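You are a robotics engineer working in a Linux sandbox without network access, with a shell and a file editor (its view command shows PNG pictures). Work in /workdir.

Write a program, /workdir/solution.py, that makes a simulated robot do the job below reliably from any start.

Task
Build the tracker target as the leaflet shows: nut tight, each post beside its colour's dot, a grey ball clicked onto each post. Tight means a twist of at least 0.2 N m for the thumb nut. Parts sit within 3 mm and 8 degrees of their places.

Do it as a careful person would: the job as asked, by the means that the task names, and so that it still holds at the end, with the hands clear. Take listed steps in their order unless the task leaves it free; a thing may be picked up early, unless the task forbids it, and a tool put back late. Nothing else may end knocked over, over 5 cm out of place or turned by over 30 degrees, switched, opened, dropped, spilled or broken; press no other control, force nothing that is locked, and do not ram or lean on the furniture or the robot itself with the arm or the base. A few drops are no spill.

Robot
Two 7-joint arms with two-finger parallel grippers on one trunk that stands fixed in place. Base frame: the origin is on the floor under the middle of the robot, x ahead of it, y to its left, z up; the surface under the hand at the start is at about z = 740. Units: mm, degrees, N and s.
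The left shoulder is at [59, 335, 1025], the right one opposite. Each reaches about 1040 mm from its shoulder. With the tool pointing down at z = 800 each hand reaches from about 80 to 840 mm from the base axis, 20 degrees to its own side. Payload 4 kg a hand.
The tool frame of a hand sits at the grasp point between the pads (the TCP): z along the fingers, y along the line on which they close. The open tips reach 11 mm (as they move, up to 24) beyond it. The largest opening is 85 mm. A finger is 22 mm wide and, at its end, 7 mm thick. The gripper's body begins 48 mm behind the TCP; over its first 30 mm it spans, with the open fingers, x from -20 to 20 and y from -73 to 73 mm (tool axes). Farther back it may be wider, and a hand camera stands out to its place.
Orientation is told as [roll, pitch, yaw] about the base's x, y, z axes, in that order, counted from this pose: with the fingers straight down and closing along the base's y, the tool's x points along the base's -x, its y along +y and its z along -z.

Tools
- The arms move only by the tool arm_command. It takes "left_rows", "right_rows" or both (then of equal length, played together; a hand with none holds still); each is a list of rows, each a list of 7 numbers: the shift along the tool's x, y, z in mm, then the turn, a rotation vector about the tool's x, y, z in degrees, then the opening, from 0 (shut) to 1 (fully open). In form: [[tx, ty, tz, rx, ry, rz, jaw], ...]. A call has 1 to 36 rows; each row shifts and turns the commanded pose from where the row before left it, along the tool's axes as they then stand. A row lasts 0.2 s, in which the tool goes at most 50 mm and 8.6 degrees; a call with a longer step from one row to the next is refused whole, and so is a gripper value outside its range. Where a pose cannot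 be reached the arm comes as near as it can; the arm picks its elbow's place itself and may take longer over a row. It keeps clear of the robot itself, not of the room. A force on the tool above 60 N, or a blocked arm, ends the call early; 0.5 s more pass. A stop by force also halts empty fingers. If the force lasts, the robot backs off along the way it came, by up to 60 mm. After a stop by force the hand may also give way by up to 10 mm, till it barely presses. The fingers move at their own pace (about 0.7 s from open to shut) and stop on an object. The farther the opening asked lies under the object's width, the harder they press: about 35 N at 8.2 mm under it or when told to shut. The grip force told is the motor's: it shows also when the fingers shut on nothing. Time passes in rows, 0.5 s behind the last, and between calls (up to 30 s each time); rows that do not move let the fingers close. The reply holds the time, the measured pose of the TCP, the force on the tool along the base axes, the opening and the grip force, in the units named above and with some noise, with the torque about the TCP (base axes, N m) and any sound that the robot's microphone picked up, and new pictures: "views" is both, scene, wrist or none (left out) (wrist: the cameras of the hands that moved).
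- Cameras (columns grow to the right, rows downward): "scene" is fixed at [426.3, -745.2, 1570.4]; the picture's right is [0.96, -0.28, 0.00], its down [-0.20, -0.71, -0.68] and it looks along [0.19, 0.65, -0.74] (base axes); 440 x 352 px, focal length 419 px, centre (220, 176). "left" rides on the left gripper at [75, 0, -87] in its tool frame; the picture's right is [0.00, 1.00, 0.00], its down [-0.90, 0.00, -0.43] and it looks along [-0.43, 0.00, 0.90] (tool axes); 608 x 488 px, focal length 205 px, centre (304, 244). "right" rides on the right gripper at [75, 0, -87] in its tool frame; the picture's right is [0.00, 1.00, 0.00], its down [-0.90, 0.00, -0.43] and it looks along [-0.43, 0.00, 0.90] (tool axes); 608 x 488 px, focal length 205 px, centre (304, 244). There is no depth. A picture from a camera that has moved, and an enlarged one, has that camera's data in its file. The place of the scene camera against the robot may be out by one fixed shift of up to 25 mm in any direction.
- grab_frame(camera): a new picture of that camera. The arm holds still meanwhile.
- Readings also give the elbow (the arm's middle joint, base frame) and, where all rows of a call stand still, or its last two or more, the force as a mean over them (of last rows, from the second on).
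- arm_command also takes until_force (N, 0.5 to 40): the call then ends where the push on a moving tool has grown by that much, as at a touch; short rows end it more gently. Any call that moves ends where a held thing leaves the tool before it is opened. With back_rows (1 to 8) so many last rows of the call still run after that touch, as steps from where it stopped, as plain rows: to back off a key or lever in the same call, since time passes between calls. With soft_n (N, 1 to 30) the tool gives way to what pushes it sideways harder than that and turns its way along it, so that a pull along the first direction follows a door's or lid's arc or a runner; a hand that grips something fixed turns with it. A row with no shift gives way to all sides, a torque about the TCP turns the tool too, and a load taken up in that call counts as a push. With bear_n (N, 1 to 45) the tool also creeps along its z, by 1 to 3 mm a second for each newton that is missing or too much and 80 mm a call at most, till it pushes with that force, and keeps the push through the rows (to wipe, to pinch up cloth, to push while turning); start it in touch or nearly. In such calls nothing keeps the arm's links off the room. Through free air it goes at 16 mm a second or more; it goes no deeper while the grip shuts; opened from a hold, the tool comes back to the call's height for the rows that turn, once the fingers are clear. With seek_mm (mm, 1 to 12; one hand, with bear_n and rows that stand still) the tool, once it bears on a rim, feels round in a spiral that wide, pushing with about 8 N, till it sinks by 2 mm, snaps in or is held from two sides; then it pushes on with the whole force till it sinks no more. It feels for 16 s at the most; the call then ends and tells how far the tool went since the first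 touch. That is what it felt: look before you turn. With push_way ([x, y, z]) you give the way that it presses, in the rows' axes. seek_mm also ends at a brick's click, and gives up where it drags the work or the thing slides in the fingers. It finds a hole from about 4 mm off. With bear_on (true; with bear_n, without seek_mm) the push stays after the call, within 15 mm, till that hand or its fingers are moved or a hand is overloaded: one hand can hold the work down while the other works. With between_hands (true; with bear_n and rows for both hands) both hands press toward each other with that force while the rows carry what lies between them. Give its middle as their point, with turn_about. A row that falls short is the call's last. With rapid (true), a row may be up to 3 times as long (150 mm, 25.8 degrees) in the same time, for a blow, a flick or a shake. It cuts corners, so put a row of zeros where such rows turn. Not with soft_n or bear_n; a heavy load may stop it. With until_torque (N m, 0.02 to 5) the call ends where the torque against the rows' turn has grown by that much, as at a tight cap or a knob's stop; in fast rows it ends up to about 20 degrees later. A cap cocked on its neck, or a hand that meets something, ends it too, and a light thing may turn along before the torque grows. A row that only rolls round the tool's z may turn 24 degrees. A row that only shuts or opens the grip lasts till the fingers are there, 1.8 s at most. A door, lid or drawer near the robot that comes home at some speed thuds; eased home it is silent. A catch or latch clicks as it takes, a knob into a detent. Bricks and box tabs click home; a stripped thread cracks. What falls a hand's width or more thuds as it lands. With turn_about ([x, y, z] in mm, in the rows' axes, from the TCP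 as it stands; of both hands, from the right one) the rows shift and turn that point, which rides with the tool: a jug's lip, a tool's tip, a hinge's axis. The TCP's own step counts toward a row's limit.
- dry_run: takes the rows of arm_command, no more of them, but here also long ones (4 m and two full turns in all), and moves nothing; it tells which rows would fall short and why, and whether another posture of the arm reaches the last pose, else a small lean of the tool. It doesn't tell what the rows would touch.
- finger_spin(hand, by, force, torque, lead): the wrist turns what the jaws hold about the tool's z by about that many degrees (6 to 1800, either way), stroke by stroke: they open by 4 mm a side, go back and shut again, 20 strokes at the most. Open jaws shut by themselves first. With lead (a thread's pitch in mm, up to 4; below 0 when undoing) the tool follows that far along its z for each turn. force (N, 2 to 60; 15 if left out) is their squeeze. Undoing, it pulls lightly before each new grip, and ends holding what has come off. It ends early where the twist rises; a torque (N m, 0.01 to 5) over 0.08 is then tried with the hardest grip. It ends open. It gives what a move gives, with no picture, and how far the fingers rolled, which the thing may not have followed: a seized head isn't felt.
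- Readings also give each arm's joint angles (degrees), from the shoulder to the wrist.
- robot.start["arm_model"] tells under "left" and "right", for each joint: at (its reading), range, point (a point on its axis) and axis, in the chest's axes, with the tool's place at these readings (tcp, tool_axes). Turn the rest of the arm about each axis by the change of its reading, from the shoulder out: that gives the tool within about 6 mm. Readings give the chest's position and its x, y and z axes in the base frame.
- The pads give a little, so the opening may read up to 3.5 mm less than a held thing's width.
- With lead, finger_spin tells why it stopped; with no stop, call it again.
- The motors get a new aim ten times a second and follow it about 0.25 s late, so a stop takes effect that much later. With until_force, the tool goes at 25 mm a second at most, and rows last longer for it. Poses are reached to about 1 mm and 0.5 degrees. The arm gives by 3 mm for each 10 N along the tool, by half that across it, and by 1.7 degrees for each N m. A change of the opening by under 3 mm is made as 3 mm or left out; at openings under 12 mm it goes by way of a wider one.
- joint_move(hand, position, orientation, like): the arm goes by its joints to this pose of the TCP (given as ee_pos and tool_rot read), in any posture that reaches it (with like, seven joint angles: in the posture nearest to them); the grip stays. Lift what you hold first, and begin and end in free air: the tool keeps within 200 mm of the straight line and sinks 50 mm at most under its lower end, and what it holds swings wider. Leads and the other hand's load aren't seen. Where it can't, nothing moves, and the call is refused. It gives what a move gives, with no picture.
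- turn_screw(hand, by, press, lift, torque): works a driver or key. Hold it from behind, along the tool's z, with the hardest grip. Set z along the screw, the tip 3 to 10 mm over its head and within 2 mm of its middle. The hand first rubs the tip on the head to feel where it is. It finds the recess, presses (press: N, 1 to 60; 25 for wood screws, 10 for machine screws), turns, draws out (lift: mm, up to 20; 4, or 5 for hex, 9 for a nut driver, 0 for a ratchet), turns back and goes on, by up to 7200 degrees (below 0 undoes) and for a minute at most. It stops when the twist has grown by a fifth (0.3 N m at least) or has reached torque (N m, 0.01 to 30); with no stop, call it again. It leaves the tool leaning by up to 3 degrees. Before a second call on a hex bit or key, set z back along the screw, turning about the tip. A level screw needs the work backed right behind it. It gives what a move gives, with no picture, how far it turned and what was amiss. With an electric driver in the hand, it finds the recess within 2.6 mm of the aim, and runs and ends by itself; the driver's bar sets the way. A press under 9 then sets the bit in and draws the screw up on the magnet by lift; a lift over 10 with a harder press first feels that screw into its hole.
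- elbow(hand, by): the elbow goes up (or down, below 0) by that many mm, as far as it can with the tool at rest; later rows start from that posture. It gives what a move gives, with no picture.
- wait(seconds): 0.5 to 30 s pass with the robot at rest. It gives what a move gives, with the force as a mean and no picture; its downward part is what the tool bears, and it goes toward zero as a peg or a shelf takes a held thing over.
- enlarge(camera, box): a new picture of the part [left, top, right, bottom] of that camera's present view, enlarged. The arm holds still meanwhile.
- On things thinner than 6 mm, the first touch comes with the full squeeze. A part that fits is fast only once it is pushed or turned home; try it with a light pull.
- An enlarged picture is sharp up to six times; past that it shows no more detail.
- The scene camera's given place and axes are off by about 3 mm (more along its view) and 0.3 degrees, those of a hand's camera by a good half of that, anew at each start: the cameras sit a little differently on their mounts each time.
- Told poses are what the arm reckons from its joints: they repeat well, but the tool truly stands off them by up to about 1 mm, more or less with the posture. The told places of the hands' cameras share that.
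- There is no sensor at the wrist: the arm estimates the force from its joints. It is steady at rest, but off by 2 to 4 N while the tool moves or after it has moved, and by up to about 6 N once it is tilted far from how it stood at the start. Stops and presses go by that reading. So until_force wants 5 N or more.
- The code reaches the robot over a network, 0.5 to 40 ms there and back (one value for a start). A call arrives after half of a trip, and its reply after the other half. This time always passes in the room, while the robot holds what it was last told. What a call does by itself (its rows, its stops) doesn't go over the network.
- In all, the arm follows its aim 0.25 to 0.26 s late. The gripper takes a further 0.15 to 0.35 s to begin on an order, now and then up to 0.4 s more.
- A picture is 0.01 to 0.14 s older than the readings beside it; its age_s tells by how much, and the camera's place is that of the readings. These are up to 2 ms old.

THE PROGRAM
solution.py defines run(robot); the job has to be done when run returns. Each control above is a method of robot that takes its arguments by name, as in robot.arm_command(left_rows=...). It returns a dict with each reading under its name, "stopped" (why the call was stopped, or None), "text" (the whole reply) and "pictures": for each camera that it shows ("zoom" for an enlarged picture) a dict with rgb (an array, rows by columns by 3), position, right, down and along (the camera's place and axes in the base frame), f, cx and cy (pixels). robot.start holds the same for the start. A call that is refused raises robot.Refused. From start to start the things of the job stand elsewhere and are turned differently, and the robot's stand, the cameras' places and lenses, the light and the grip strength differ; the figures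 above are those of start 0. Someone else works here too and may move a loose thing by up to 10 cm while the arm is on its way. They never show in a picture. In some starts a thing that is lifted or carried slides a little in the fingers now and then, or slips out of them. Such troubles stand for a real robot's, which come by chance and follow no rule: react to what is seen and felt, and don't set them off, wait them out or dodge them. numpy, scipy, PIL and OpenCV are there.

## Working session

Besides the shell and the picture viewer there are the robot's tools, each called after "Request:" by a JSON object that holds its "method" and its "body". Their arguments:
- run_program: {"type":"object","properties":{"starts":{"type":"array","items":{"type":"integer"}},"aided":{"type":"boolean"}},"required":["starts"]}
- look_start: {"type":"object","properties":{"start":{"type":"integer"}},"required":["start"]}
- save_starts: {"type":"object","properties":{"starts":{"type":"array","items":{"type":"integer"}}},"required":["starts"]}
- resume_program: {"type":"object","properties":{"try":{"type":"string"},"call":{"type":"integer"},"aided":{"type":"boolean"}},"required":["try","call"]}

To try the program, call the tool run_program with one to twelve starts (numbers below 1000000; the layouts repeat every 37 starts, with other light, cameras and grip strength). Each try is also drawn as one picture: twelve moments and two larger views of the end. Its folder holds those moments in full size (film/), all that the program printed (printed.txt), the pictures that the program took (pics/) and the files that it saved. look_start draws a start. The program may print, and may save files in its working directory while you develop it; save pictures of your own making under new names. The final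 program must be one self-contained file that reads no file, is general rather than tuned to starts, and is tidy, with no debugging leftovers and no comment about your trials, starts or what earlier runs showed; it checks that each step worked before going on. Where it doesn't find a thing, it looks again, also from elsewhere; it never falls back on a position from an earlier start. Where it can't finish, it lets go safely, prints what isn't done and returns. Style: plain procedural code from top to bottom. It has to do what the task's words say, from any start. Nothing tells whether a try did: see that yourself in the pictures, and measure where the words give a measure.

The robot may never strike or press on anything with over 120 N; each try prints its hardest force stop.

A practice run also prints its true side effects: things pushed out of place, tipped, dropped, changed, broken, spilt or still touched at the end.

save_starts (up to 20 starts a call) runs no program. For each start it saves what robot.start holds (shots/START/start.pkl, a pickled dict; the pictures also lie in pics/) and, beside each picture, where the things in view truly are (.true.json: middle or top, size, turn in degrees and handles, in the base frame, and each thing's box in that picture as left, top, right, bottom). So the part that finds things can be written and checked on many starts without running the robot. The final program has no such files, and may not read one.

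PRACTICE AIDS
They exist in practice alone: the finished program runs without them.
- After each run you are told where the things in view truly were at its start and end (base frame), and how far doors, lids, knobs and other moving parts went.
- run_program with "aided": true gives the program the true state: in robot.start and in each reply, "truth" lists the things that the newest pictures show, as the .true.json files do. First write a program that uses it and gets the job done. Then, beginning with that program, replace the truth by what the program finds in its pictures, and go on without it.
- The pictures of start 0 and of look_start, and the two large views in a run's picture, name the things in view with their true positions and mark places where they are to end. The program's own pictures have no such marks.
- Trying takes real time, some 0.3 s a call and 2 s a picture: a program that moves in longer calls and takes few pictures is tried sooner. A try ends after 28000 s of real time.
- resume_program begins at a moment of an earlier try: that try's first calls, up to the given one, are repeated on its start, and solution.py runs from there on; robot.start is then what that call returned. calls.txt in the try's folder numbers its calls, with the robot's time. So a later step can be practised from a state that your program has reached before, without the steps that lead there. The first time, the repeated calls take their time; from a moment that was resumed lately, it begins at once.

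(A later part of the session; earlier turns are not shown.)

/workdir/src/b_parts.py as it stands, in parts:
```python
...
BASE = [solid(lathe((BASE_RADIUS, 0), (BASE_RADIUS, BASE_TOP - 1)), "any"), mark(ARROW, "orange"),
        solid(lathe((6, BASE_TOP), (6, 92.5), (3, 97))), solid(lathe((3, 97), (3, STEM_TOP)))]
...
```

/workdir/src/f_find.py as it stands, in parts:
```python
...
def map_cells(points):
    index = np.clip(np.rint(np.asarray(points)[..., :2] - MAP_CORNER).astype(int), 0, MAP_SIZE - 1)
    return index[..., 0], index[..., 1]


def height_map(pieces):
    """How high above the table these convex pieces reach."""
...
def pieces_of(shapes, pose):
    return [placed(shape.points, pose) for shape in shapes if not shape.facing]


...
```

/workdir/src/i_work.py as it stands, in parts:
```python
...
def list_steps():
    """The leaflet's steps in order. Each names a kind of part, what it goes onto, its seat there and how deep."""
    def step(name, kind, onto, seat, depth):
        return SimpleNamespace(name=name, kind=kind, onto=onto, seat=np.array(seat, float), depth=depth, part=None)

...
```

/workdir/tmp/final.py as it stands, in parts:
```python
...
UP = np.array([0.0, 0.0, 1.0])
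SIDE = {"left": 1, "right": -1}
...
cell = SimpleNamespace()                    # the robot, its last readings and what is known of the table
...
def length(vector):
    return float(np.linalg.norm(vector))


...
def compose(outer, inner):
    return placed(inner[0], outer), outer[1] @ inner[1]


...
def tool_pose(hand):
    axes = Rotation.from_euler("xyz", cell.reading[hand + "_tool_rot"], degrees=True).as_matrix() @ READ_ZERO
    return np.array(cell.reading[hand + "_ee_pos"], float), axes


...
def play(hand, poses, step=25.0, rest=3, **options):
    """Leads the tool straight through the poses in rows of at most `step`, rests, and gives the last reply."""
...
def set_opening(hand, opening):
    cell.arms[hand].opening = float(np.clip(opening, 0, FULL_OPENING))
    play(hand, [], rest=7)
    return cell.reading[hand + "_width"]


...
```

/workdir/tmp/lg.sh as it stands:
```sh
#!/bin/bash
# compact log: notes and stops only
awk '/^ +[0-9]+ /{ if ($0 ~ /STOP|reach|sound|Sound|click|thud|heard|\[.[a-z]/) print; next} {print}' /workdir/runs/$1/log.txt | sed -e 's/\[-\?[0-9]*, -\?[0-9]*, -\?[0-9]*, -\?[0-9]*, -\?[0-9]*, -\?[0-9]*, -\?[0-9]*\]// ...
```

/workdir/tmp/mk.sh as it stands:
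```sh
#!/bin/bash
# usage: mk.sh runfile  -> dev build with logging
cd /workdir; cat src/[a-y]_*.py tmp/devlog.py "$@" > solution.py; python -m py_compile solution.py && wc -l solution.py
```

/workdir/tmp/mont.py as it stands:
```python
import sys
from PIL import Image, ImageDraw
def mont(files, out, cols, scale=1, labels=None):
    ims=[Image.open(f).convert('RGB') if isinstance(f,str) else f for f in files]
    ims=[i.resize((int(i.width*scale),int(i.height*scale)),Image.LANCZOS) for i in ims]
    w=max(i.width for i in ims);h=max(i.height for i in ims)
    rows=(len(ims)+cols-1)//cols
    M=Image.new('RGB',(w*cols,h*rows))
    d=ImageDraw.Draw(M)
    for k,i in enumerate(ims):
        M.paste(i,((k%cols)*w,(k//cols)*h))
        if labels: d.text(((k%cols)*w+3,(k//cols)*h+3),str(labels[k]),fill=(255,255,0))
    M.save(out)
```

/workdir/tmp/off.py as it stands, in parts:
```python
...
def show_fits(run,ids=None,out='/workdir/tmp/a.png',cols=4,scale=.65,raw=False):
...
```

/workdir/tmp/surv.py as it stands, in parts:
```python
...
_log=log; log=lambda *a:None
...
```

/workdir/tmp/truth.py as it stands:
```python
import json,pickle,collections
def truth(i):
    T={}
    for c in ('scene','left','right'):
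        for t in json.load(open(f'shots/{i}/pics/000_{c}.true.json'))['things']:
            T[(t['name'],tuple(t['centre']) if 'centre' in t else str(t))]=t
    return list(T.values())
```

View /workdir/runs/039_start54/film.png

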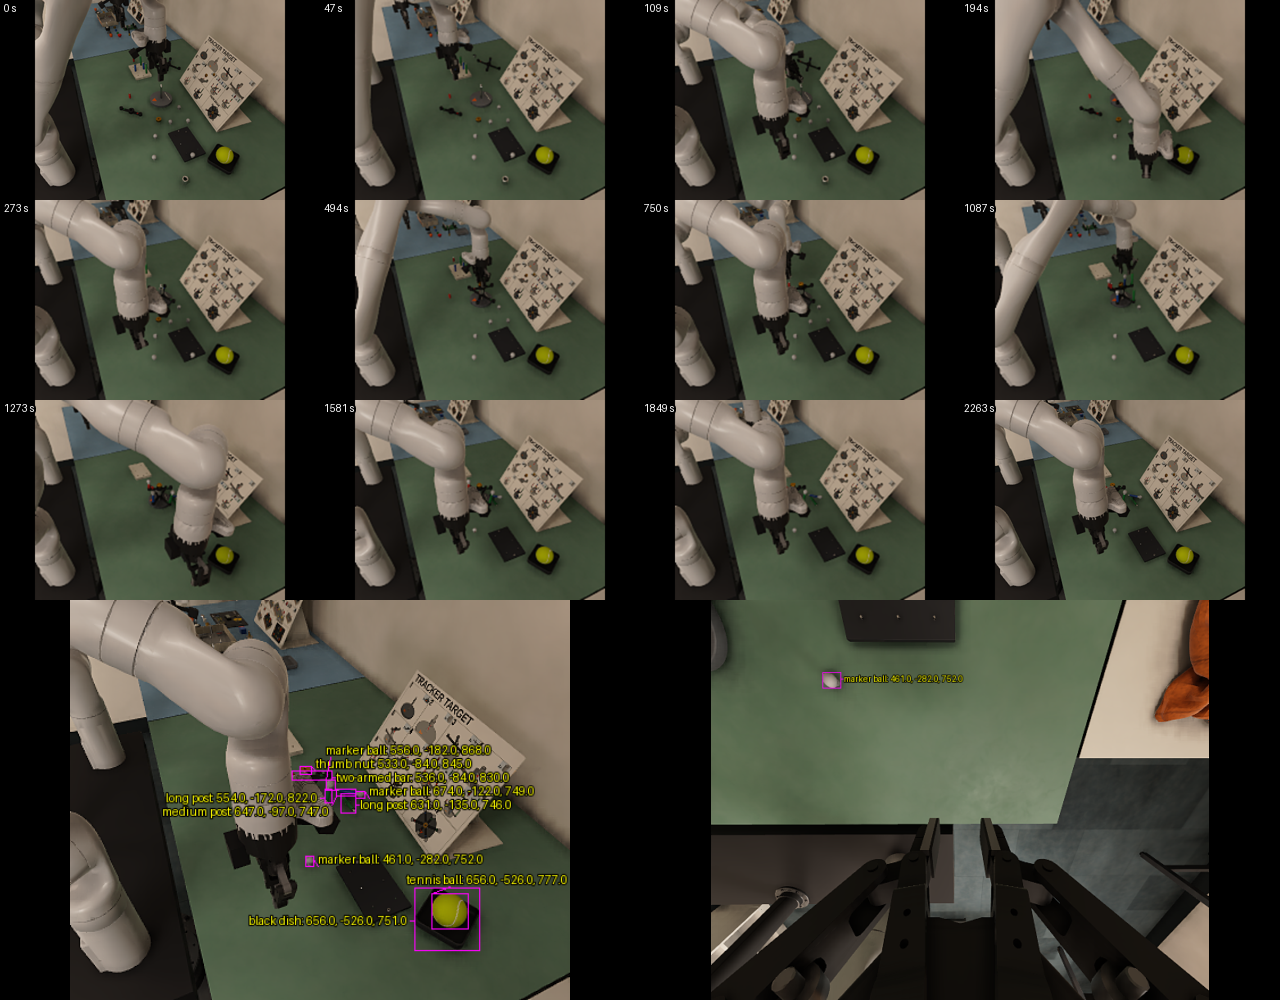

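```bash
cd /workdir; tmp/lg.sh 039_start54 170 | grep -v -E "^   search|^grip|^over" | grep -v "u[0-9]* \[.STOP:touch" | sed -n 1,150p
```

```text
base 0.97
PLAN short spacer on the stem seat left 2.05 15 35 [711.78 331.86 740] [574.51 -94.74 756]
close 51 short spacer [712.62 332.48 740] [0.84 0.62 0] True [0.93 0.93]
load 59 short spacer 0.68 [0.13 -0.07 0.88] [0 0.06 0]
measure 60 0.94 49.98 [0.1 -0.32 0] [0 0 0.01]
down [0.1 -0.28 0.73]
measure 67 0.57 81.73 [-0.26 -0.53 0] [0 0 0]
PLAN star on the stem seat left 0.03 -17.1 5 [760.4 201.72 740] [574.51 -94.74 776]
close 70 star [761.47 201.95 740] [1.07 0.23 0] True [0.89]
load 78 star 0.82 [-0.19 -0.22 -0.25] [0 -0.22 -0.02]
measure 79 0.88 78.53 [-0.08 -0.22 0] [0 0 -0.02]
down [0.49 -0.17 -0.25]
measure 89 0.91 308.76 [0.71 0.13 0] [0 0 0.52]
PLAN long spacer on the stem seat right 0.05 -30 5 [470.06 -544.89 740] [574.51 -94.74 792]
close 94 long spacer [470.39 -545.12 740] [0.33 -0.23 0] True [0.93 0.92]
load 103 long spacer 0.76 [-0.07 0.02 -0.67] [-0 -0.89 0]
measure 104 0.91 101.65 [-0 -0.08 0] [0 0 0.08]
down [0.7 0.45 -0.86]
measure 113 0.6 85.53 [1 0.49 0] [0 0 0]
PLAN bar on the stem seat right 0.6 117.08 0 [401.51 -115.94 740] [574.51 -94.74 822]
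close 116 bar [401.92 -114.9 740] [0.41 1.05 0] True [0.88]
  129 arm_c r 243.6 [401.3 -114.2 826.3] 116.6 -0.1 F [-0.6 -1.5 0.2] w 0 30.6   ['STOP:stopped in row 6 (right hand): the held thing left the tool; the commanded pose is
TROUBLE the bar is no longer between the fingers
base 0.91
measure 171 0.94 418.08 [0.49 -0.19 0] [0 0 0.15]
target [0 0 0] [0 0 0.15]
PLAN bar on the stem seat right 0.69 82.83 0 [409.72 -109.36 740] [574.51 -94.74 822]
close 174 bar [410.26 -108.7 740] [0.54 0.66 0] True [0.94]
load 190 bar 0.77 [-1.18 0.35 -2.61] [-0 -2.56 0.76]
measure 191 0.97 115.39 [-0.22 -0.04 0] [0 0 -0.02]
down [-0.13 0.08 -0.42]
measure 198 0.86 207.45 [-0.18 -0.22 0] [0 0 0.17]
PLAN thumb nut tight seat right 0 15 0 [503.29 -225.79 740] [574.51 -94.74 838]
close 201 thumb nut [503.93 -225.59 740] [0.64 0.2 0] True [0.89 0.89]
load 209 thumb nut 0.76 [0.01 0.66 -0.67] [0 -0.84 -0]
measure 210 0.83 184.21 [0.42 0.25 0] [0 0 0.02]
down [0.04 0.01 5.43]
  219 finge r 493.9 [574.5 -94.8 869.1] -170.3 -1.2 F [-1.9 -0.1 1.9] w 38 0  {'by': 1500 'force': 15 'torque': 0.2 'lead': 0.75} ['fingers rolled: 920' 'strokes: 6']
  220 finge r 553.4 [574.8 -94.8 867.8] -170.2 -0.6 F [0.2 -0.1 1.8] w 35.9 0.1  {'by': 1500 'force': 15 'torque': 0.2 'lead': 0.75} ['fingers rolled: 720' 'strokes: 5']
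  221 finge r 606.4 [574.9 -94.7 867.1] -98.6 0.9 F [-1.6 0.6 1.1] w 36.3 0.1  {'by': 1500 'force': 15 'torque': 0.2 'lead': 0.75} ['STOP:the twist at the wrist rose to t
twist None
measure 230 0.97 319.95 [0.72 -0.51 0] [0 0 -0.28]
twist None
measure 235 0.97 317.14 [0.82 -0.35 0] [0 0 -0.33]
twist None
measure 240 0.97 319.28 [0.65 -0.37 0] [0 0 -0.34]
twist None
measure 245 0.96 317.11 [0.7 -0.38 0] [0 0 -0.37]
twist None
measure 250 0.97 321.79 [0.65 -0.38 0] [0 0 -0.4]
twist None
measure 255 0.96 316.28 [0.82 -0.31 0] [0 0 -0.45]
  258 arm_c r 681.6 [575.2 -94.4 867.1] 47.3 -0.2 F [1 -0.7 1.5] w 25.2 32.8  {'until_torque': 0.2} ['STOP:stopped in row 2 (right hand): the torque grew by the amount as
twist stopped in row 2 (right hand): the torque grew by the amount asked; the commanded pose is now the measured one
  262 arm_c r 688.9 [575.2 -94.4 867.2] 47.3 -0.2 F [0.8 -1.4 0.7] w 25.2 32.3  {'until_torque': 0.2} ['STOP:stopped in row 2 (right hand): the torque grew by the amount 
twist stopped in row 2 (right hand): the torque grew by the amount asked; the commanded pose is now the measured one
measure 267 0.74 76.88 [0.26 -0.01 0] [0 0 0]
measure 269 0.95 388.45 [0.46 -0.28 0] [0 0 -0.4]
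target [0 0 0] [0 0 -0.4]
measure 271 0.93 184.19 [0.05 -0.08 0] [0 0 -0.3]
PLAN red post on the star seat left 0 0 5 [559.75 324.89 740] [537.89 -16.92 780]
close 276 red post [560.18 325.48 740] [0.44 0.6 0] True [0.93 0.93]
load 285 red post 0.84 [-0.23 0.01 -0.69] [-0 0.01 0]
measure 286 0.94 147.25 [0.61 -0.17 0] [0 0 0]
down [-0.18 0.23 -0.89]
measure 294 0.88 60.05 [0.26 -0.18 0] [0 0 0]
PLAN blue post on the star seat left 0.1 -45 0 [585.64 205.01 744] [532.26 -145.44 780]
close 297 blue post [586.66 205.24 744] [1.01 0.24 0] True [0.92 0.92]
load 305 blue post 0.58 [0.18 -0.45 -10.63] [-0 1.58 -0]
measure 306 0.88 160.65 [0.56 -0.35 0] [0 0 0]
down [0.86 -0.9 3.07]
measure 313 0.85 58.74 [-0.38 0.25 0] [0 0 0]
PLAN blue post on the star seat left 0 -15 5 [531.53 204.61 744] [620.6 -39.42 780]
close 316 blue post [532.24 205.25 744] [0.72 0.64 0] True [0.82 0.82]
load 324 blue post 0.86 [0.2 0.03 -0.56] [-0 0.04 -0]
measure 325 0.78 141.88 [0.52 -0.22 0] [0 0 0]
down [0.07 -0.3 -0.86]
measure 333 0.9 64.66 [0.12 -0.61 0] [0 0 0]
PLAN green post on the star seat right 0.02 45 10 [585.84 155.8 744] [609.42 -168.93 780]
close 339 green post [586.87 155.69 744] [1.03 -0.11 0] True [0.73 0.73]
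load 347 green post 0.61 [-0.21 0.06 -0.08] [-0 -0.44 -0]
measure 348 0.84 147.19 [0.38 -0.38 0] [0 0 0]
down [0.64 0.37 -0.35]
measure 358 0.92 67.13 [0.13 -0.09 0] [0 0 0]
PLAN red post on the bar seat left 0 -45 5 [425.35 -17.83 740] [523.01 -87.55 826]
close 364 red post [425.92 -18.08 740] [0.57 -0.25 0] True [0.95 0.95]
load 373 red post 0.85 [-0.45 0.13 -0.56] [-0 -0.35 -0]
measure 374 0.83 139.68 [0.09 -0.06 0] [0 0 0]
down [-0.24 0.11 -0.65]
measure 381 0.91 63.52 [0.2 -0.53 0] [0 0 0]
PLAN green post on the bar seat left 0.06 -15 10 [585.53 255.31 744] [632.25 -100.24 826]
close 384 green post [586.86 255.36 744] [1.33 0.05 0] True [0.69 0.69]
load 392 green post 0.65 [-0.1 -0.4 0.07] [-0 -0.09 -0]
measure 393 0.75 112.3 [0.32 -0.02 0] [0 0 0]
down [-0.03 0.12 -0.23]
measure 401 0.59 43.19 [-0.02 0.54 0] [0 0 0]
PLAN ball on the red post on the star seat right 0.1 0 15 [627.02 -291.9 740] [537.89 -16.92 815]
close 407 ball [627.43 -291.9 740] [0.41 -0 0] True [0.94 0.94]
load 417 ball 0.93 [0.38 0.56 1.03] [0.02 -0.55 -0.06]
measure 418 0.87 63.17 [1.48 0.3 0] [0.46 -0.79 0]
down [0.96 -0.19 0.87]
measure 426 0.96 69.92 [-0.17 -0.11 0] [0 0 0]
PLAN ball on the blue post on the star seat right 0.27 15 15 [547.67 -466.77 748] [532.26 -145.44 835]
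close 430 ball [548.38 -466.9 748] [0.71 -0.13 0] True [0.95 0.95]
load 437 ball 0.92 [0.13 0.2 -0.16] [-0.03 -0.42 -0.06]
measure 438 0.9 65.57 [0.73 0.22 0] [0.13 -0.38 -0]
down [0.25 -0.15 0.98]
measure 447 0.96 69.95 [0.42 -0.07 0] [0 0 0]
PLAN ball on the blue post on the star seat right 0.03 15 5 [547.6 -264.24 740] [620.6 -39.42 835]
close 450 ball [548.33 -264.18 740] [0.73 0.06 0] True [0.85 0.85]
load 458 ball 0.86 [0.2 0.58 0.7] [0.16 0.62 0.09]
measure 459 0.89 65 [1.13 -0.25 0.01] [0.62 -0.7 -0]
down [0.91 0.86 1.7]
measure 469 0.9 64.96 [0.41 0.41 0] [0 0 0]
PLAN ball on the green post on the star seat right 0.04 -15 0 [403.93 -409.49 740] [609.42 -168.93 855]
close 473 ball [404.6 -409.23 740] [0.67 0.26 0] True [0.73 0.74]
load 481 ball 0.95 [0.06 0.17 -0.52] [0.03 0.37 -0.03]
measure 482 0.94 68.86 [0.74 -0.27 0] [0.01 0.06 0]
down [0.22 -0.05 0.68]
measure 491 0.96 74.98 [-0.34 -0.17 0] [0 0 0]
PLAN ball on the red post on the bar seat right 0 0 5 [449.32 -313.69 740] [523.01 -87.55 861]
close 494 ball [450.33 -313.69 740] [1.02 -0.01 0] True [0.79 0.79]
load 502 ball 0.95 [-0.22 0.06 -0.25] [0.3 0.26 -0]
measure 503 0.94 68.5 [0.53 0.09 0] [0.05 0.1 0]
down [0.39 0.27 0.85]
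measure 512 0.96 70.98 [-0.16 0.08 0] [0 0 0]
PLAN ball on the green post on the bar rescue right 5.96 90 40 [631.06 -192.64 740] [470 80 740]
close 516 ball [631.73 -191.81 740] [0.67 0.83 0] True [0.96 0.96]
PLAN ball on the green post on the bar shift left 0.41 -45 10 [553.51 -58.36 740] 4
target [-21 36.37 -0] [0 0 0]
  527 arm_c l 1213.3 [553.2 -75.2 878] -45.6 11.6 F [0.2 -0.9 -0.2] w 38.4 0.1   ['heard: thud thud']
base 0.84
target [9.73 -40.87 0] [0 0 -11.87]
measure 570 0.85 281.78 [0.29 -0.04 0] [0 0 0.06]
target [0 -0 0] [0 0 0.06]
measure 572 0.83 141.5 [0.21 0.36 0] [0 0 0.08]
PLAN ball on the green post on the bar stopover right 1.7 -12.43 55 [684.66 -354.4 745.5] [460 -280 740]
close 575 ball [685.32 -353.98 745.5] [0.66 0.41 0] False [0.97 0.97]
load 584 ball 0.96 [0.01 0.19 -0.36] [0.53 -0.76 -0.27]
PLAN ball on the green post on the bar seat right 0.01 15 5 [460 -280 740] [618.63 -116.43 901]
close 592 ball [459.75 -280.7 740] [-0.25 -0.7 0] True [0.92 0.92]
PLAN ball on the green post on the bar seat right 0.01 15 5 [459.76 -280.71 740] [618.63 -116.43 901]
close 595 ball [460.01 -280.69 740] [0.26 0.01 0] True [0.94 0.94]
load 607 ball 0.85 [0.29 0.2 -0.19] [-0.01 0.67 0.08]
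measure 608 0.06 4.12 [-1.26 5.82 0] [0.31 0.25 -0]
TROUBLE the seat for the ball is not to be seen
load 610 ball 0.94 [-0.41 -0.25 -0.22] [0.03 -0.46 0.05]
base 0.79
measure 656 0.84 281.68 [0.25 0.21 0] [0 0 -0.03]
target [0 0 0] [0 0 -0.03]
```

```bash
cd /workdir; grep -n -A24 "^PLAN ball on the green post on the bar rescue" runs/039_start54/log.txt | cut -c1-260; cat > tmp/t.py <<'E'
exec(open('/workdir/tmp/off.py').read())
show_fits('039_start54',[515,516,570,572],cols=2,scale=1,raw=True)
E
python tmp/t.py; ls runs/039_start54/film
```

```text
583:PLAN ball on the green post on the bar rescue right 5.96 90.0 40.0 [631.06, -192.64, 740.0] [470.0, 80.0, 740.0]
584-  513 arm_c r 1170.5 [657.2, -146.6, 975.6] 68.3 27.1 F [-1.5, 1.3, 0.7] w 24.4 0.0 [-8, 39, -25, 72, -8, 55, 62]  
585-  514 arm_c r 1174.8 [629.9, -202.4, 829.5] 90.2 40.0 F [-1.2, 0.2, 2.9] w 24.4 0.1 [-25, 60, -37, 76, -10, 52, 101]  
586-close 516 ball [631.73, -191.81, 740.0] [0.67, 0.83, 0.0] True [0.96, 0.96]
587-PLAN ball on the green post on the bar shift left 0.41 -45.0 10.0 [553.51, -58.36, 740.0] 4
588-  517 arm_c r 1181.2 [550.2, -396.9, 893.4] 43.7 19.4 F [-0.2, -0.6, 1.4] w 24.4 0.1 [-30, 30, -16, 102, -13, 39, 69]  
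589-  518 arm_c r 1186.1 [329.8, -480.1, 980.1] -0.1 0.3 F [0.8, -0.5, 1.0] w 24.4 0.1 [-28, 4, 1, 114, 0, 60, 29]  
590-  519 arm_c l 1192.5 [556.6, 253.7, 948.1] -24.2 5.2 F [0.0, -0.8, 0.8] w 38.4 0.0 [4, 27, -5, 89, 1, 58, 15]  
591-  520 arm_c l 1198.2 [576.7, -94.8, 921.6] -44.6 10.0 F [-0.2, -0.3, 0.5] w 38.4 0.0 [35, 48, -8, 56, 6, 65, 2]  
592-  521 arm_c l 1199.3 [576.4, -95.0, 896.9] -44.6 10.0 F [-1.2, -0.7, 0.6] w 38.4 0.1 [35, 49, -8, 59, 6, 61, 1]  
593-  522 arm_c l 1200.4 [576.2, -96.1, 895.9] -45.1 9.9 F [-0.3, -0.5, 0.3] w 38.4 0.0 [35, 49, -8, 59, 6, 61, 2]  
594-  523 arm_c l 1201.5 [575.4, -95.9, 897.4] -45.1 10.0 F [-0.6, -1.2, 0.2] w 38.4 0.1 [35, 49, -8, 59, 6, 61, 2]  
595-  524 arm_c l 1203.9 [575.3, -96.0, 867.7] -45.1 9.9 F [-1.3, -0.5, -0.4] w 38.4 0.0 [35, 51, -8, 61, 6, 57, 1] {'until_force': 8} 
596-  525 arm_c l 1206.4 [575.7, -95.5, 867.9] -45.0 9.9 F [0.3, 1.0, 0.4] w 25.6 41.5 [35, 51, -8, 61, 6, 57, 1]  
597-  526 arm_c l 1209.9 [554.8, -70.6, 879.2] -45.3 11.4 F [1.3, -11.8, 12.2] w 24.8 41.8 [32, 45, -10, 71, 6, 52, 3]  
598-target [-21.0, 36.37, -0.0] [0.0, 0.0, 0.0]
599-  527 arm_c l 1213.3 [553.2, -75.2, 878.0] -45.6 11.6 F [0.2, -0.9, -0.2] w 38.4 0.1 [32, 45, -10, 71, 5, 52, 3]  ['heard: thud, thud']
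600-  528 arm_c l 1214.4 [555.1, -59.0, 887.6] -45.1 10.0 F [-0.5, -1.6, -0.5] w 38.4 0.1 [32, 44, -9, 71, 6, 54, 3]  
601-  529 arm_c l 1216.1 [554.7, -58.7, 922.3] -45.1 10.0 F [0.7, -0.5, -0.6] w 38.4 0.1 [32, 42, -9, 68, 6, 59, 3]  
602-  530 arm_c l 1221.5 [550.9, 279.8, 967.9] -20.7 4.8 F [0.6, -0.1, -0.7] w 85.3 0.0 [1, 25, -4, 88, 0, 61, 15]  
603-  531 arm_c l 1226.6 [416.0, 470.5, 1004.7] -0.1 0.1 F [1.4, 0.3, -0.7] w 85.3 0.1 [-17, 12, 5, 100, -1, 67, 23]  
604-  533 arm_c l 1230.2 [516.5, 470.4, 1004.5] -0.1 15.7 F [-1.1, -0.8, -0.1] w 85.3 0.0 [-18, 15, 3, 98, -8, 51, 26]  
605-  535 arm_c l 1233.6 [596.0, 471.2, 1004.6] -0.3 31.7 F [-1.3, 0.2, -0.4] w 85.3 0.0 [-22, 17, -1, 102, -20, 31, 35]  
606-  537 arm_c l 1238.8 [596.0, 270.0, 1004.5] -0.3 31.7 F [-0.3, 0.0, -0.3] w 85.3 0.0 [16, 14, 9, 106, 2, 27, -9]  
607-  539 arm_c l 1242.2 [516.0, 270.6, 1004.8] -0.2 16.0 F [-0.2, -0.2, 0.4] w 85.3 0.1 [15, 12, 8, 103, 0, 49, -7]  
--
921:PLAN ball on the green post on the bar rescue left 0.24 -59.35 20.0 [665.46, -113.62, 745.5] [637.16, 81.9, 745.49]
922-  907 arm_c r 2065.7 [449.9, -326.5, 971.0] -0.1 5.5 F [1.8, -1.2, 0.9] w 85.3 0.0 [-28, 15, -36, 107, 11, 55, -12]  
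923-  908 arm_c r 2070.2 [331.4, -479.7, 979.3] 0.2 -0.1 F [-1.6, -1.3, 2.7] w 85.3 0.0 [-53, 6, -27, 113, 3, 60, 25]  
924-  909 arm_c l 2077.8 [627.3, 227.0, 888.4] -34.9 12.0 F [-0.7, 0.9, -0.1] w 24.8 0.1 [13, 37, 10, 85, -16, 48, 39]  
925-  910 arm_c l 2084.5 [673.6, -122.4, 827.6] -59.5 20.5 F [0.9, 0.2, -0.4] w 24.8 0.1 [34, 61, 3, 49, -15, 51, 34]  
926-  911 arm_c l 2085.9 [675.0, -121.8, 823.8] -59.4 19.9 F [0.7, 0.0, -0.7] w 24.8 0.1 [33, 62, 3, 47, -15, 53, 34]  
927-close 913 ball [665.7, -113.44, 745.5] [0.24, 0.19, 0.0] False [0.86, 0.91]
928-PLAN ball on the green post on the bar shift left 0.4 -45.0 0.0 [533.94, -83.87, 740.0] 4
929-  914 arm_c l 2096.4 [538.0, -87.5, 920.9] -45.1 -0.2 F [0.7, 1.1, 0.8] w 37.6 0.1 [45, 51, 12, 50, -9, 79, 9]  
930-  915 arm_c l 2097.6 [537.9, -87.2, 896.4] -45.1 -0.2 F [0.1, -0.4, 0.5] w 37.6 0.1 [45, 51, 11, 53, -9, 76, 9]  
931-  916 arm_c l 2098.7 [537.0, -86.8, 895.6] -45.1 -0.1 F [-0.3, -0.3, 0.6] w 37.6 0.2 [45, 51, 11, 53, -9, 75, 9]  
932-  917 arm_c l 2101.0 [537.3, -87.0, 865.7] -45.1 -0.1 F [0.2, 0.4, 0.4] w 37.6 0.0 [45, 53, 11, 56, -9, 71, 9] {'until_force': 8} 
933-  918 arm_c l 2103.5 [538.1, -86.3, 866.0] -45.1 0.1 F [2.1, 1.6, 2.2] w 23.9 42.0 [45, 53, 11, 56, -9, 71, 9]  
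934-  919 arm_c l 2105.9 [536.1, -87.1, 866.1] -45.1 0.0 F [-4.9, 3.3, 0.5] w 23.9 41.5 [45, 53, 11, 56, -9, 71, 9]  
935-target [-0.0, -0.0, -0.0] [0.0, 0.0, 0.0]
936-  920 arm_c l 2109.0 [536.1, -87.1, 866.1] -45.1 0.1 F [-0.5, 0.8, -0.1] w 38.0 0.1 [45, 53, 11, 56, -9, 71, 9]  
937-  921 arm_c l 2110.2 [536.9, -86.9, 885.7] -45.1 0.1 F [-0.2, -0.1, -0.2] w 38.0 0.1 [45, 52, 11, 54, -9, 73, 9]  
938-  922 arm_c l 2111.9 [536.9, -87.1, 920.9] -45.1 0.1 F [0.8, -0.4, 0.4] w 38.0 0.0 [45, 50, 11, 51, -8, 79, 8]  
939-  923 arm_c l 2117.4 [552.1, 270.5, 967.3] -20.6 0.2 F [0.2, 1.0, 0.0] w 85.3 0.0 [18, 29, 18, 83, -9, 68, 22]  
940-  924 arm_c l 2122.8 [414.4, 470.4, 1003.4] -0.1 -0.2 F [0.4, -0.6, -1.7] w 85.3 0.1 [0, 13, 27, 101, -6, 67, 29]  
941-  926 arm_c l 2126.4 [513.8, 471.0, 1003.9] -0.1 16.2 F [-0.6, -1.0, -0.5] w 85.3 0.0 [0, 15, 27, 100, -17, 52, 34]  
942-  928 arm_c l 2129.8 [593.9, 470.6, 1003.5] -0.1 32.0 F [-0.6, 0.0, -0.9] w 85.3 0.0 [-5, 17, 19, 103, -33, 33, 47]  
943-  930 arm_c l 2135.0 [594.1, 270.5, 1003.9] -0.2 32.0 F [-0.1, 1.4, -0.6] w 85.3 0.1 [32, 15, 29, 107, -10, 27, 2]  
944-  932 arm_c l 2138.5 [514.4, 270.5, 1003.4] -0.2 16.1 F [0.0, 1.5, -0.2] w 85.3 0.0 [35, 13, 33, 104, -8, 49, 0]  
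945-  934 arm_c l 2142.1 [414.9, 270.5, 1003.7] -0.2 0.2 F [0.3, -0.7, -0.1] w 85.3 0.0 [36, 10, 31, 104, -5, 66, -2]  
00_0s.png
01_47s.png
02_109s.png
03_194s.png
04_273s.png
05_494s.png
06_750s.png
07_1087s.png
08_1273s.png
09_1581s.png
10_1849s.png
11_2263s.png
```

View /workdir/tmp/a.png

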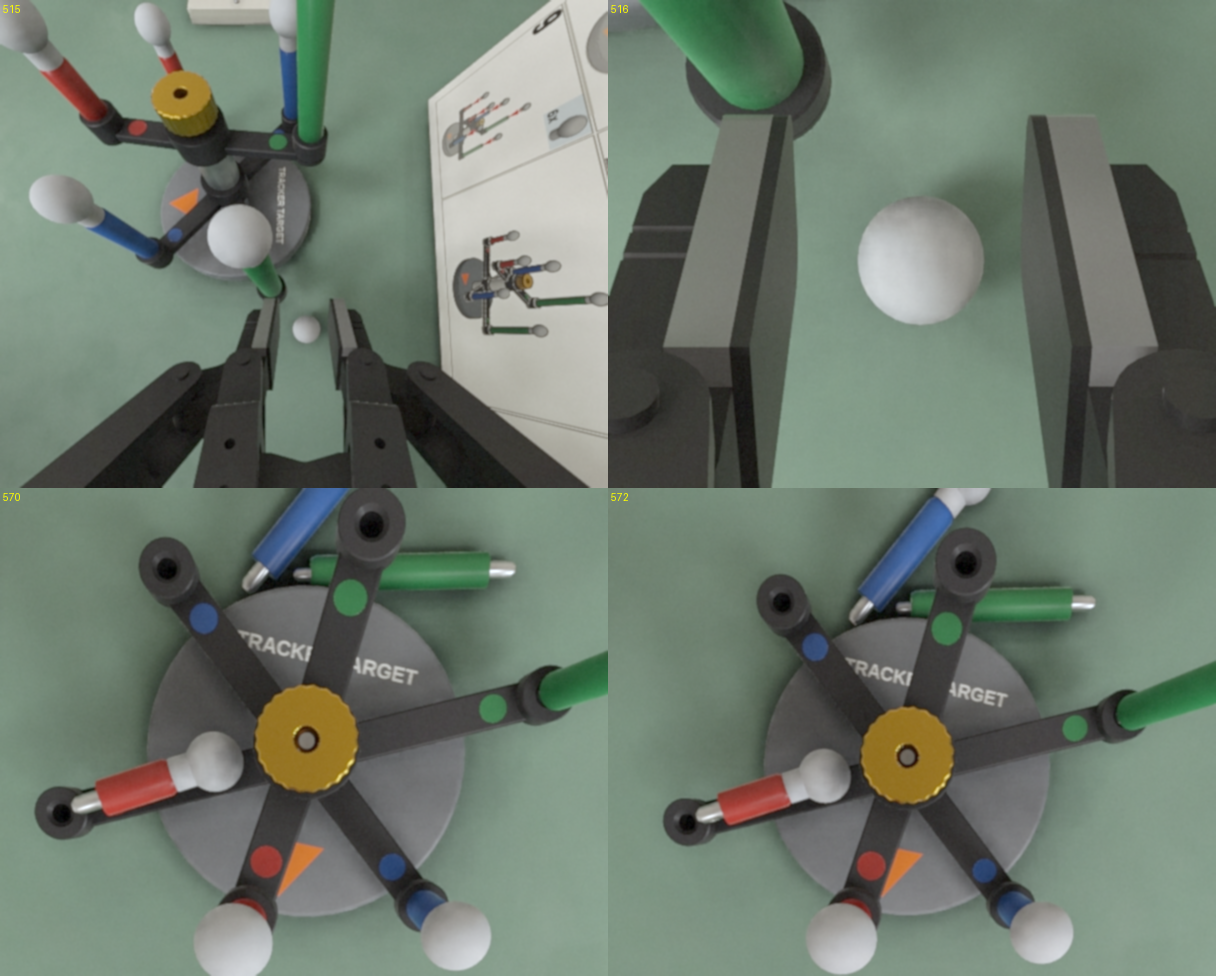

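```bash
cd /workdir; sed -n 522,530p runs/039_start54/calls.txt | cut -c1-300; cat tmp/resume_lib.py | head -30; cat > tmp/r4.py <<'E'

def run(robot):
    cell.robot, cell.reading = robot, robot.start
    h = 'left'
    cell.arms = {hand: SimpleNamespace(aim=tool_pose(hand), opening=0., lens=np.zeros(3), gains=None, load=None) for hand in SIDE}
    a = cell.arms[h].aim
    def show(tag):
        r = cell.reading
        print(tag, r['time'], r[h + '_ee_pos'], r[h + '_tool_rot'], r[h + '_force'], r[h + '_wrist_torque'], r[h + '_width'], r['stopped'], [l for l in r['text'].split('\n') if not l.startswith(('time', 'left_', 'right_', 'chest'))])
        robot.enlarge(camera='scene', box=[170, 110, 280, 200])
    show('start')
    d = np.array([-21, 36.4, 0])
    for tag, p in (('up6', a[0] + 6 * UP), ('up12', a[0] + 12 * UP), ('half', a[0] + 12 * UP + d / 2), ('over', a[0] + 12 * UP + d), ('down', a[0] + d)):
        play(h, [(p, a[1])], 6); show(tag)
    set_opening(h, 38); show('open')
    play(h, [], rest=5); show('wait')
E
tmp/mk.sh tmp/r4.py
```

```text
522 1200.4 s arm_command
523 1201.5 s arm_command
524 1203.9 s arm_command
525 1206.4 s arm_command
526 1209.9 s arm_command
527 1213.3 s arm_command
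528 1214.4 s arm_command
529 1216.1 s arm_command
530 1221.5 s arm_command

class Proxy:
    def __init__(self, robot):
        self.r = robot; self.start = dict(robot.start); self.start.setdefault('arm_model', ARM_MODEL)
        self.start['pictures'] = {h: robot.grab_frame(camera=h)['pictures'][h] for h in SIDE}
        self.start.update({k: v for k, v in robot.wait(seconds=0.5).items() if k != 'pictures'})
    def __getattr__(self, n): return getattr(self.r, n)
def resume(robot, built):
    cell.robot = Proxy(robot); cell.reading = cell.robot.start
    cell.arms = {hand: measure_arm(hand) for hand in SIDE}
    cell.parts = [SimpleNamespace(kind=kind, pose=None, built=False) for kind in STOCK]
    cell.base, cell.floor, cell.surveys, cell.stale = None, None, 0, True
    steps = list_steps()
    for hand in SIDE:
        p, a = tool_pose(hand); play(hand, [(np.array([*p[:2], max(p[2], 1000)]), a)]); swing_to(hand, rest_pose(hand))
    cell.base = BASE0; cell.home = BASE0[0]
    for i in built:
        s = steps[i]; s.part = next(p for p in cell.parts if p.kind is s.kind and not p.built); s.part.pose = seat_of(s); s.part.built = True
    return steps
1664 solution.py
```

Request:
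{"method": "resume_program", "body": {"try": "039_start54", "call": 525}}

```text
start 54: the program ran to its end; ended at 1219 s after 15 calls; force stops 0; side effects: none; picture: runs/040_start54/film.png
truly, at the start (base frame, mm): short spacer middle [713.0, 332.0, 750.0], turned 80.0 degrees; four-armed star middle [763.0, 204.0, 748.0], turned -85.0 degrees; long spacer middle [471.0, -545.0, 755.0], turned 67.0 degrees; two-armed bar middle [399.0, -114.0, 748.0], turned 50.0 degrees; long post middle [587.0, 255.0, 784.0], turned -90.0 degrees; medium post middle [533.0, 205.0, 774.0], turned -90.0 degrees; short post middle [426.0, -18.0, 760.0], turned 178.0 degrees; medium post middle [587.0, 205.0, 774.0], turned -90.0 degrees; long post middle [587.0, 155.0, 784.0], turned -90.0 degrees; short post middle [561.0, 325.0, 760.0], turned -89.0 degrees; thumb nut middle [504.0, -226.0, 747.0], turned 7.0 degrees; marker ball middle [450.0, -314.0, 752.0], turned 61.0 degrees; marker ball middle [548.0, -264.0, 752.0], turned -177.0 degrees; marker ball middle [405.0, -409.0, 752.0], turned -55.0 degrees; marker ball middle [632.0, -193.0, 752.0], turned 134.0 degrees; marker ball middle [628.0, -292.0, 752.0], turned -147.0 degrees
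truly, at the end (base frame, mm): short spacer middle [555.0, -61.0, 766.0], turned 26.0 degrees; four-armed star middle [558.0, -60.0, 784.0], turned -102.0 degrees; long spacer middle [556.0, -60.0, 807.0], turned 87.0 degrees; two-armed bar middle [559.0, -61.0, 830.0], turned -102.0 degrees; long post middle [611.0, -78.0, 866.0], turned -117.0 degrees; medium post middle [612.0, -16.0, 810.0], turned -117.0 degrees; short post middle [507.0, -43.0, 846.0], turned 166.0 degrees; medium post middle [504.0, -102.0, 810.0], turned -102.0 degrees; long post middle [575.0, -140.0, 820.0], turned -131.0 degrees; short post middle [536.0, 23.0, 800.0], turned -131.0 degrees; thumb nut middle [556.0, -61.0, 845.0], turned -22.0 degrees; marker ball middle [507.0, -43.0, 873.0], turned 79.0 degrees; marker ball middle [612.0, -16.0, 847.0], turned -158.0 degrees; marker ball middle [575.0, -140.0, 867.0], turned -37.0 degrees; marker ball middle [632.0, -193.0, 752.0], turned 134.0 degrees; marker ball middle [536.0, 23.0, 827.0], turned -104.0 degrees
start 1206.4 [575.8, -95.5, 867.7] [0.0, 9.9, 135.0] [0.3, 1.0, 0.4] [-0.05, -0.04, 0.12] 25.6 None ["left joints allow a turn about the tool's z of: [200.0, -210.0]"]
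up6 1207.8 [575.8, -95.5, 867.7] [0.0, 9.9, 135.0] [1.9, -1.5, -6.3] [0.02, -0.31, 0.08] 25.6 None ["left joints allow a turn about the tool's z of: [200.0, -210.0]"]
up12 1209.1 [573.4, -95.1, 868.8] [0.0, 9.5, 134.7] [1.5, -2.2, -12.5] [0.13, -0.22, -0.07] 25.2 None ["left joints allow a turn about the tool's z of: [200.0, -200.0]"]
half 1211.1 [561.7, -79.7, 870.3] [0.3, 9.4, 134.7] [0.2, -4.2, -11.3] [-0.13, -0.2, -0.04] 23.9 None ["left joints allow a turn about the tool's z of: [200.0, -210.0]"]
over 1213.0 [553.9, -58.1, 874.7] [0.1, 9.5, 134.9] [1.0, -0.2, -16.7] [0.04, 0.17, -0.13] 23.9 None ["left joints allow a turn about the tool's z of: [200.0, -210.0]"]
down 1214.6 [555.3, -60.3, 868.9] [0.0, 10.0, 134.9] [1.9, -1.4, -9.4] [-0.27, 0.1, -0.18] 23.9 None ["left joints allow a turn about the tool's z of: [200.0, -210.0]"]
open 1217.8 [555.4, -60.3, 868.8] [0.0, 10.0, 134.9] [0.8, -0.7, 0.5] [0.09, 0.04, -0.06] 38.0 None ["left joints allow a turn about the tool's z of: [200.0, -210.0]"]
wait 1219.3 [555.4, -60.4, 868.9] [0.0, 10.0, 134.9] [0.8, -0.8, 0.6] [0.11, 0.03, -0.04] 38.0 None ["left joints allow a turn about the tool's z of: [200.0, -210.0]"]
```

```bash
cd /workdir; cat tmp/t_plan.py; cat tmp/truth.py; cat tmp/t_mc2.py
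```

```text
exec(open('/workdir/tmp/off.py').read())
import time
FLIP=int(os.environ.get('FLIP',0))
def setup(k):
    s=pickle.load(open(f'shots/{k}/start.pkl','rb')); cell.reading=s; cell.arms={h:measure_arm(h) for h in SIDE}
    T=truth(k); m=np.mean([t['centre'] for t in T if t['name']=='medium post'],0)
    cell.base=(np.array([m[0]+15,m[1]-300,740]),np.eye(3)); b=cell.base
    cell.floor=height_map([placed(lathe((60,0),(60,16)),b),placed(block((-65,35),(220,380),(0,14)),b),placed(block((-65,35),(-380,-220),(0,8)),b)])
    cell.table=np.zeros_like(cell.floor); cell.table[100:800,250:1350]=1
    cell.parts=[]
    for t in T:
        K=KINDS[NAMES.get(t['name'],t['name'])]
        A=turn((t['yaw']+90)*UP) if K.family=='frame' else np.eye(3); p=np.array([*t['centre'][:2],t['foot_top_z'][0]],float)
        if t['tilt']>20:
            p,A=lying(K,np.array([*p[:2],740+K.width/2]),t['yaw']+FLIP)
        cell.parts.append(SimpleNamespace(kind=K,pose=(p,A),built=False))
    cell.parts.append(SimpleNamespace(kind=BALL,pose=(np.array([420,-250,740.]),np.eye(3)),built=False))
for k in map(int,sys.argv[1:]):
    setup(k); out=[]; t0=time.time()
    for step in list_steps():
        for i in range(4):
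            try: m=choose_move(step); part=m.part
            except Trouble as e: out.append('FAIL '+step.name); part=[p for p in cell.parts if p.kind is step.kind and not p.built][0]; break
            if m.cost>1.5 or not m.final: out.append(f"{step.kind.name[:2]}:{m.hand[0]}{m.tilt}/{m.cost:.1f}"+('' if m.final else '>'))
            if m.final: break
            part.pose=m.goal
        part.pose=seat_of(step); part.built=True; step.part=part
    print(k,cell.base[0][:2],' '.join(out),round(time.time()-t0))
import json,pickle,collections
def truth(i):
    T={}
    for c in ('scene','left','right'):
        for t in json.load(open(f'shots/{i}/pics/000_{c}.true.json'))['things']:
            T[(t['name'],tuple(t['centre']) if 'centre' in t else str(t))]=t
    return list(T.values())
exec(open('/workdir/tmp/surv.py').read())
rng=np.random.default_rng(int(sys.argv[1]))
def chain(part,step):
    out=''
    for _ in range(5):
        try: m=choose_move(step)
        except Trouble as t: return out+'X'
        out+={'seat':'S','stopover':'o','rescue':'r','shift':'h'}[m.aim]+f'{m.cost:.0f}'
        if m.aim in('seat','shift'): return out
        g=m.goal
        part.pose=g if is_upright(g) or g[1][2,2]<-.8 else lying(part.kind,middle_of(part.kind,g),bearing(g[1][:,2]))
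    return out+'?'
for run in sys.argv[2:]:
  for n_,(name,i) in enumerate([k for k in (('short',0),('long',2),('nut',4),('nutU',4),('red',5),('green',8),('ball',11)) if k[0] in os.environ['K'].split(',')]):
    V,steps=state(run,0,i); cell.home=cell.base[0]
    if n_==0: S0=[s for s in sight_parts(V,STOCK) if is_clear(s,.52)]
    S=list(S0)
    for p in cell.parts:
        if not p.built:
            s=next((s for s in S if s.kind is p.kind),None); S=[o for o in S if o is not s]; p.pose=s and s.pose
    kind=steps[i].kind; own=[p for p in cell.parts if p.kind is kind and not p.built]; part=own[0]; p0=part.pose[0]
    for p in own[1:]: p.pose=None
    out=[]
    while len(out)<7:
        c=p0+(cell.base[0]-p0)*rng.uniform(0,1)+np.r_[rng.normal(0,55,2),0]; c[2]=TABLE
        if not cell.table[map_cells(c)]: continue
        pose=(c+15*UP,turn([0,180,0])) if name=='nutU' else lying(kind,c+kind.width/2*UP,rng.uniform(0,360))
        pts=np.vstack(pieces_of(kind.shapes,pose)); H=np.maximum(cell.floor,height_map([q for p in cell.parts if p is not part and p.pose and not p.built for q in pieces_of(p.kind.shapes,p.pose)]))
        if H[map_cells(pts)].any(): continue
        part.pose=pose; r=chain(part,steps[i]); out.append(r+(f'@{(c-cell.base[0])[:2].round()}/{c[0]:.0f}' if r[-1] in 'X?' else ''))
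    _log(run[-2:],name,' '.join(out))
```

```bash
cd /workdir; cat > tmp/t_hem.py <<'E'
exec(open('/workdir/tmp/surv.py').read())
def final_pose(step): return compose(final_pose(step.onto) if step.onto else cell.base,(step.seat,np.eye(3)))
steps=list_steps()
for k in range(37):
    T=truth(k); m=np.mean([t['centre'] for t in T if t['name']=='medium post'],0)
    base=(np.array([m[0]+15,m[1]-300,740]),np.eye(3)); cell.base=base
    H=height_map([p for s in steps for p in pieces_of(s.kind.shapes,final_pose(s))]+pieces_of(BASE,base))
    D=cv2.distanceTransform((H==0).astype(np.uint8),cv2.DIST_L2,5)
    out=[f"{t['name'].split()[-1]}:{length((t['centre']-base[0])[:2]):.0f}/{D[map_cells(t['centre'])]:.0f}" for t in T if D[map_cells(t['centre'])]<75]
    _log(k,base[0][:2],' '.join(out))
E
python tmp/t_hem.py
```

```text
0 [725.0, -95.0] spacer:129/70 bar:112/43 nut:126/39 ball:139/64 ball:109/45
1 [675.0, -45.0] 
2 [625.0, -45.0] 
3 [575.0, -145.0] post:156/68 nut:112/23
4 [575.0, 5.0] 
5 [625.0, -45.0] 
6 [675.0, -45.0] 
7 [625.0, 5.0] post:144/51 nut:117/54 ball:121/40
8 [625.0, -45.0] ball:140/49
9 [625.0, 5.0] spacer:155/63 post:148/69 nut:133/69 ball:105/20
10 [625.0, -145.0] nut:133/49
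11 [575.0, 5.0] post:142/55
12 [625.0, 5.0] spacer:107/47 bar:120/56 nut:130/42
13 [675.0, -145.0] bar:105/13
14 [625.0, -145.0] post:150/61 nut:118/52 ball:161/72
15 [625.0, -95.0] spacer:111/51 bar:145/73
16 [575.0, 55.0] spacer:126/52 nut:133/44 ball:131/63
17 [575.0, -95.0] ball:113/23
18 [675.0, -45.0] nut:119/26
19 [675.0, -45.0] spacer:137/42 spacer:146/64
20 [575.0, -145.0] 
21 [675.0, -45.0] spacer:112/16 bar:103/43 nut:100/34 ball:151/67
22 [575.0, -145.0] spacer:134/67 nut:125/44
23 [625.0, -95.0] spacer:167/74 nut:127/51
24 [575.0, 5.0] spacer:114/22 bar:143/74 nut:127/63
25 [575.0, 5.0] spacer:116/50 ball:98/27
26 [675.0, -95.0] spacer:121/25 nut:136/47
27 [575.0, -145.0] spacer:122/55 spacer:163/68 nut:146/73
28 [575.0, -95.0] spacer:143/49 nut:104/44 ball:154/70
29 [625.0, 55.0] post:133/38
30 [575.0, -45.0] spacer:132/64 post:144/73 nut:119/59 ball:132/44
31 [575.0, -95.0] nut:114/47
32 [625.0, 5.0] nut:123/57
33 [675.0, 55.0] spacer:108/47
34 [575.0, -145.0] 
35 [625.0, 5.0] spacer:94/34
36 [625.0, 5.0] spacer:126/48 spacer:135/45
```

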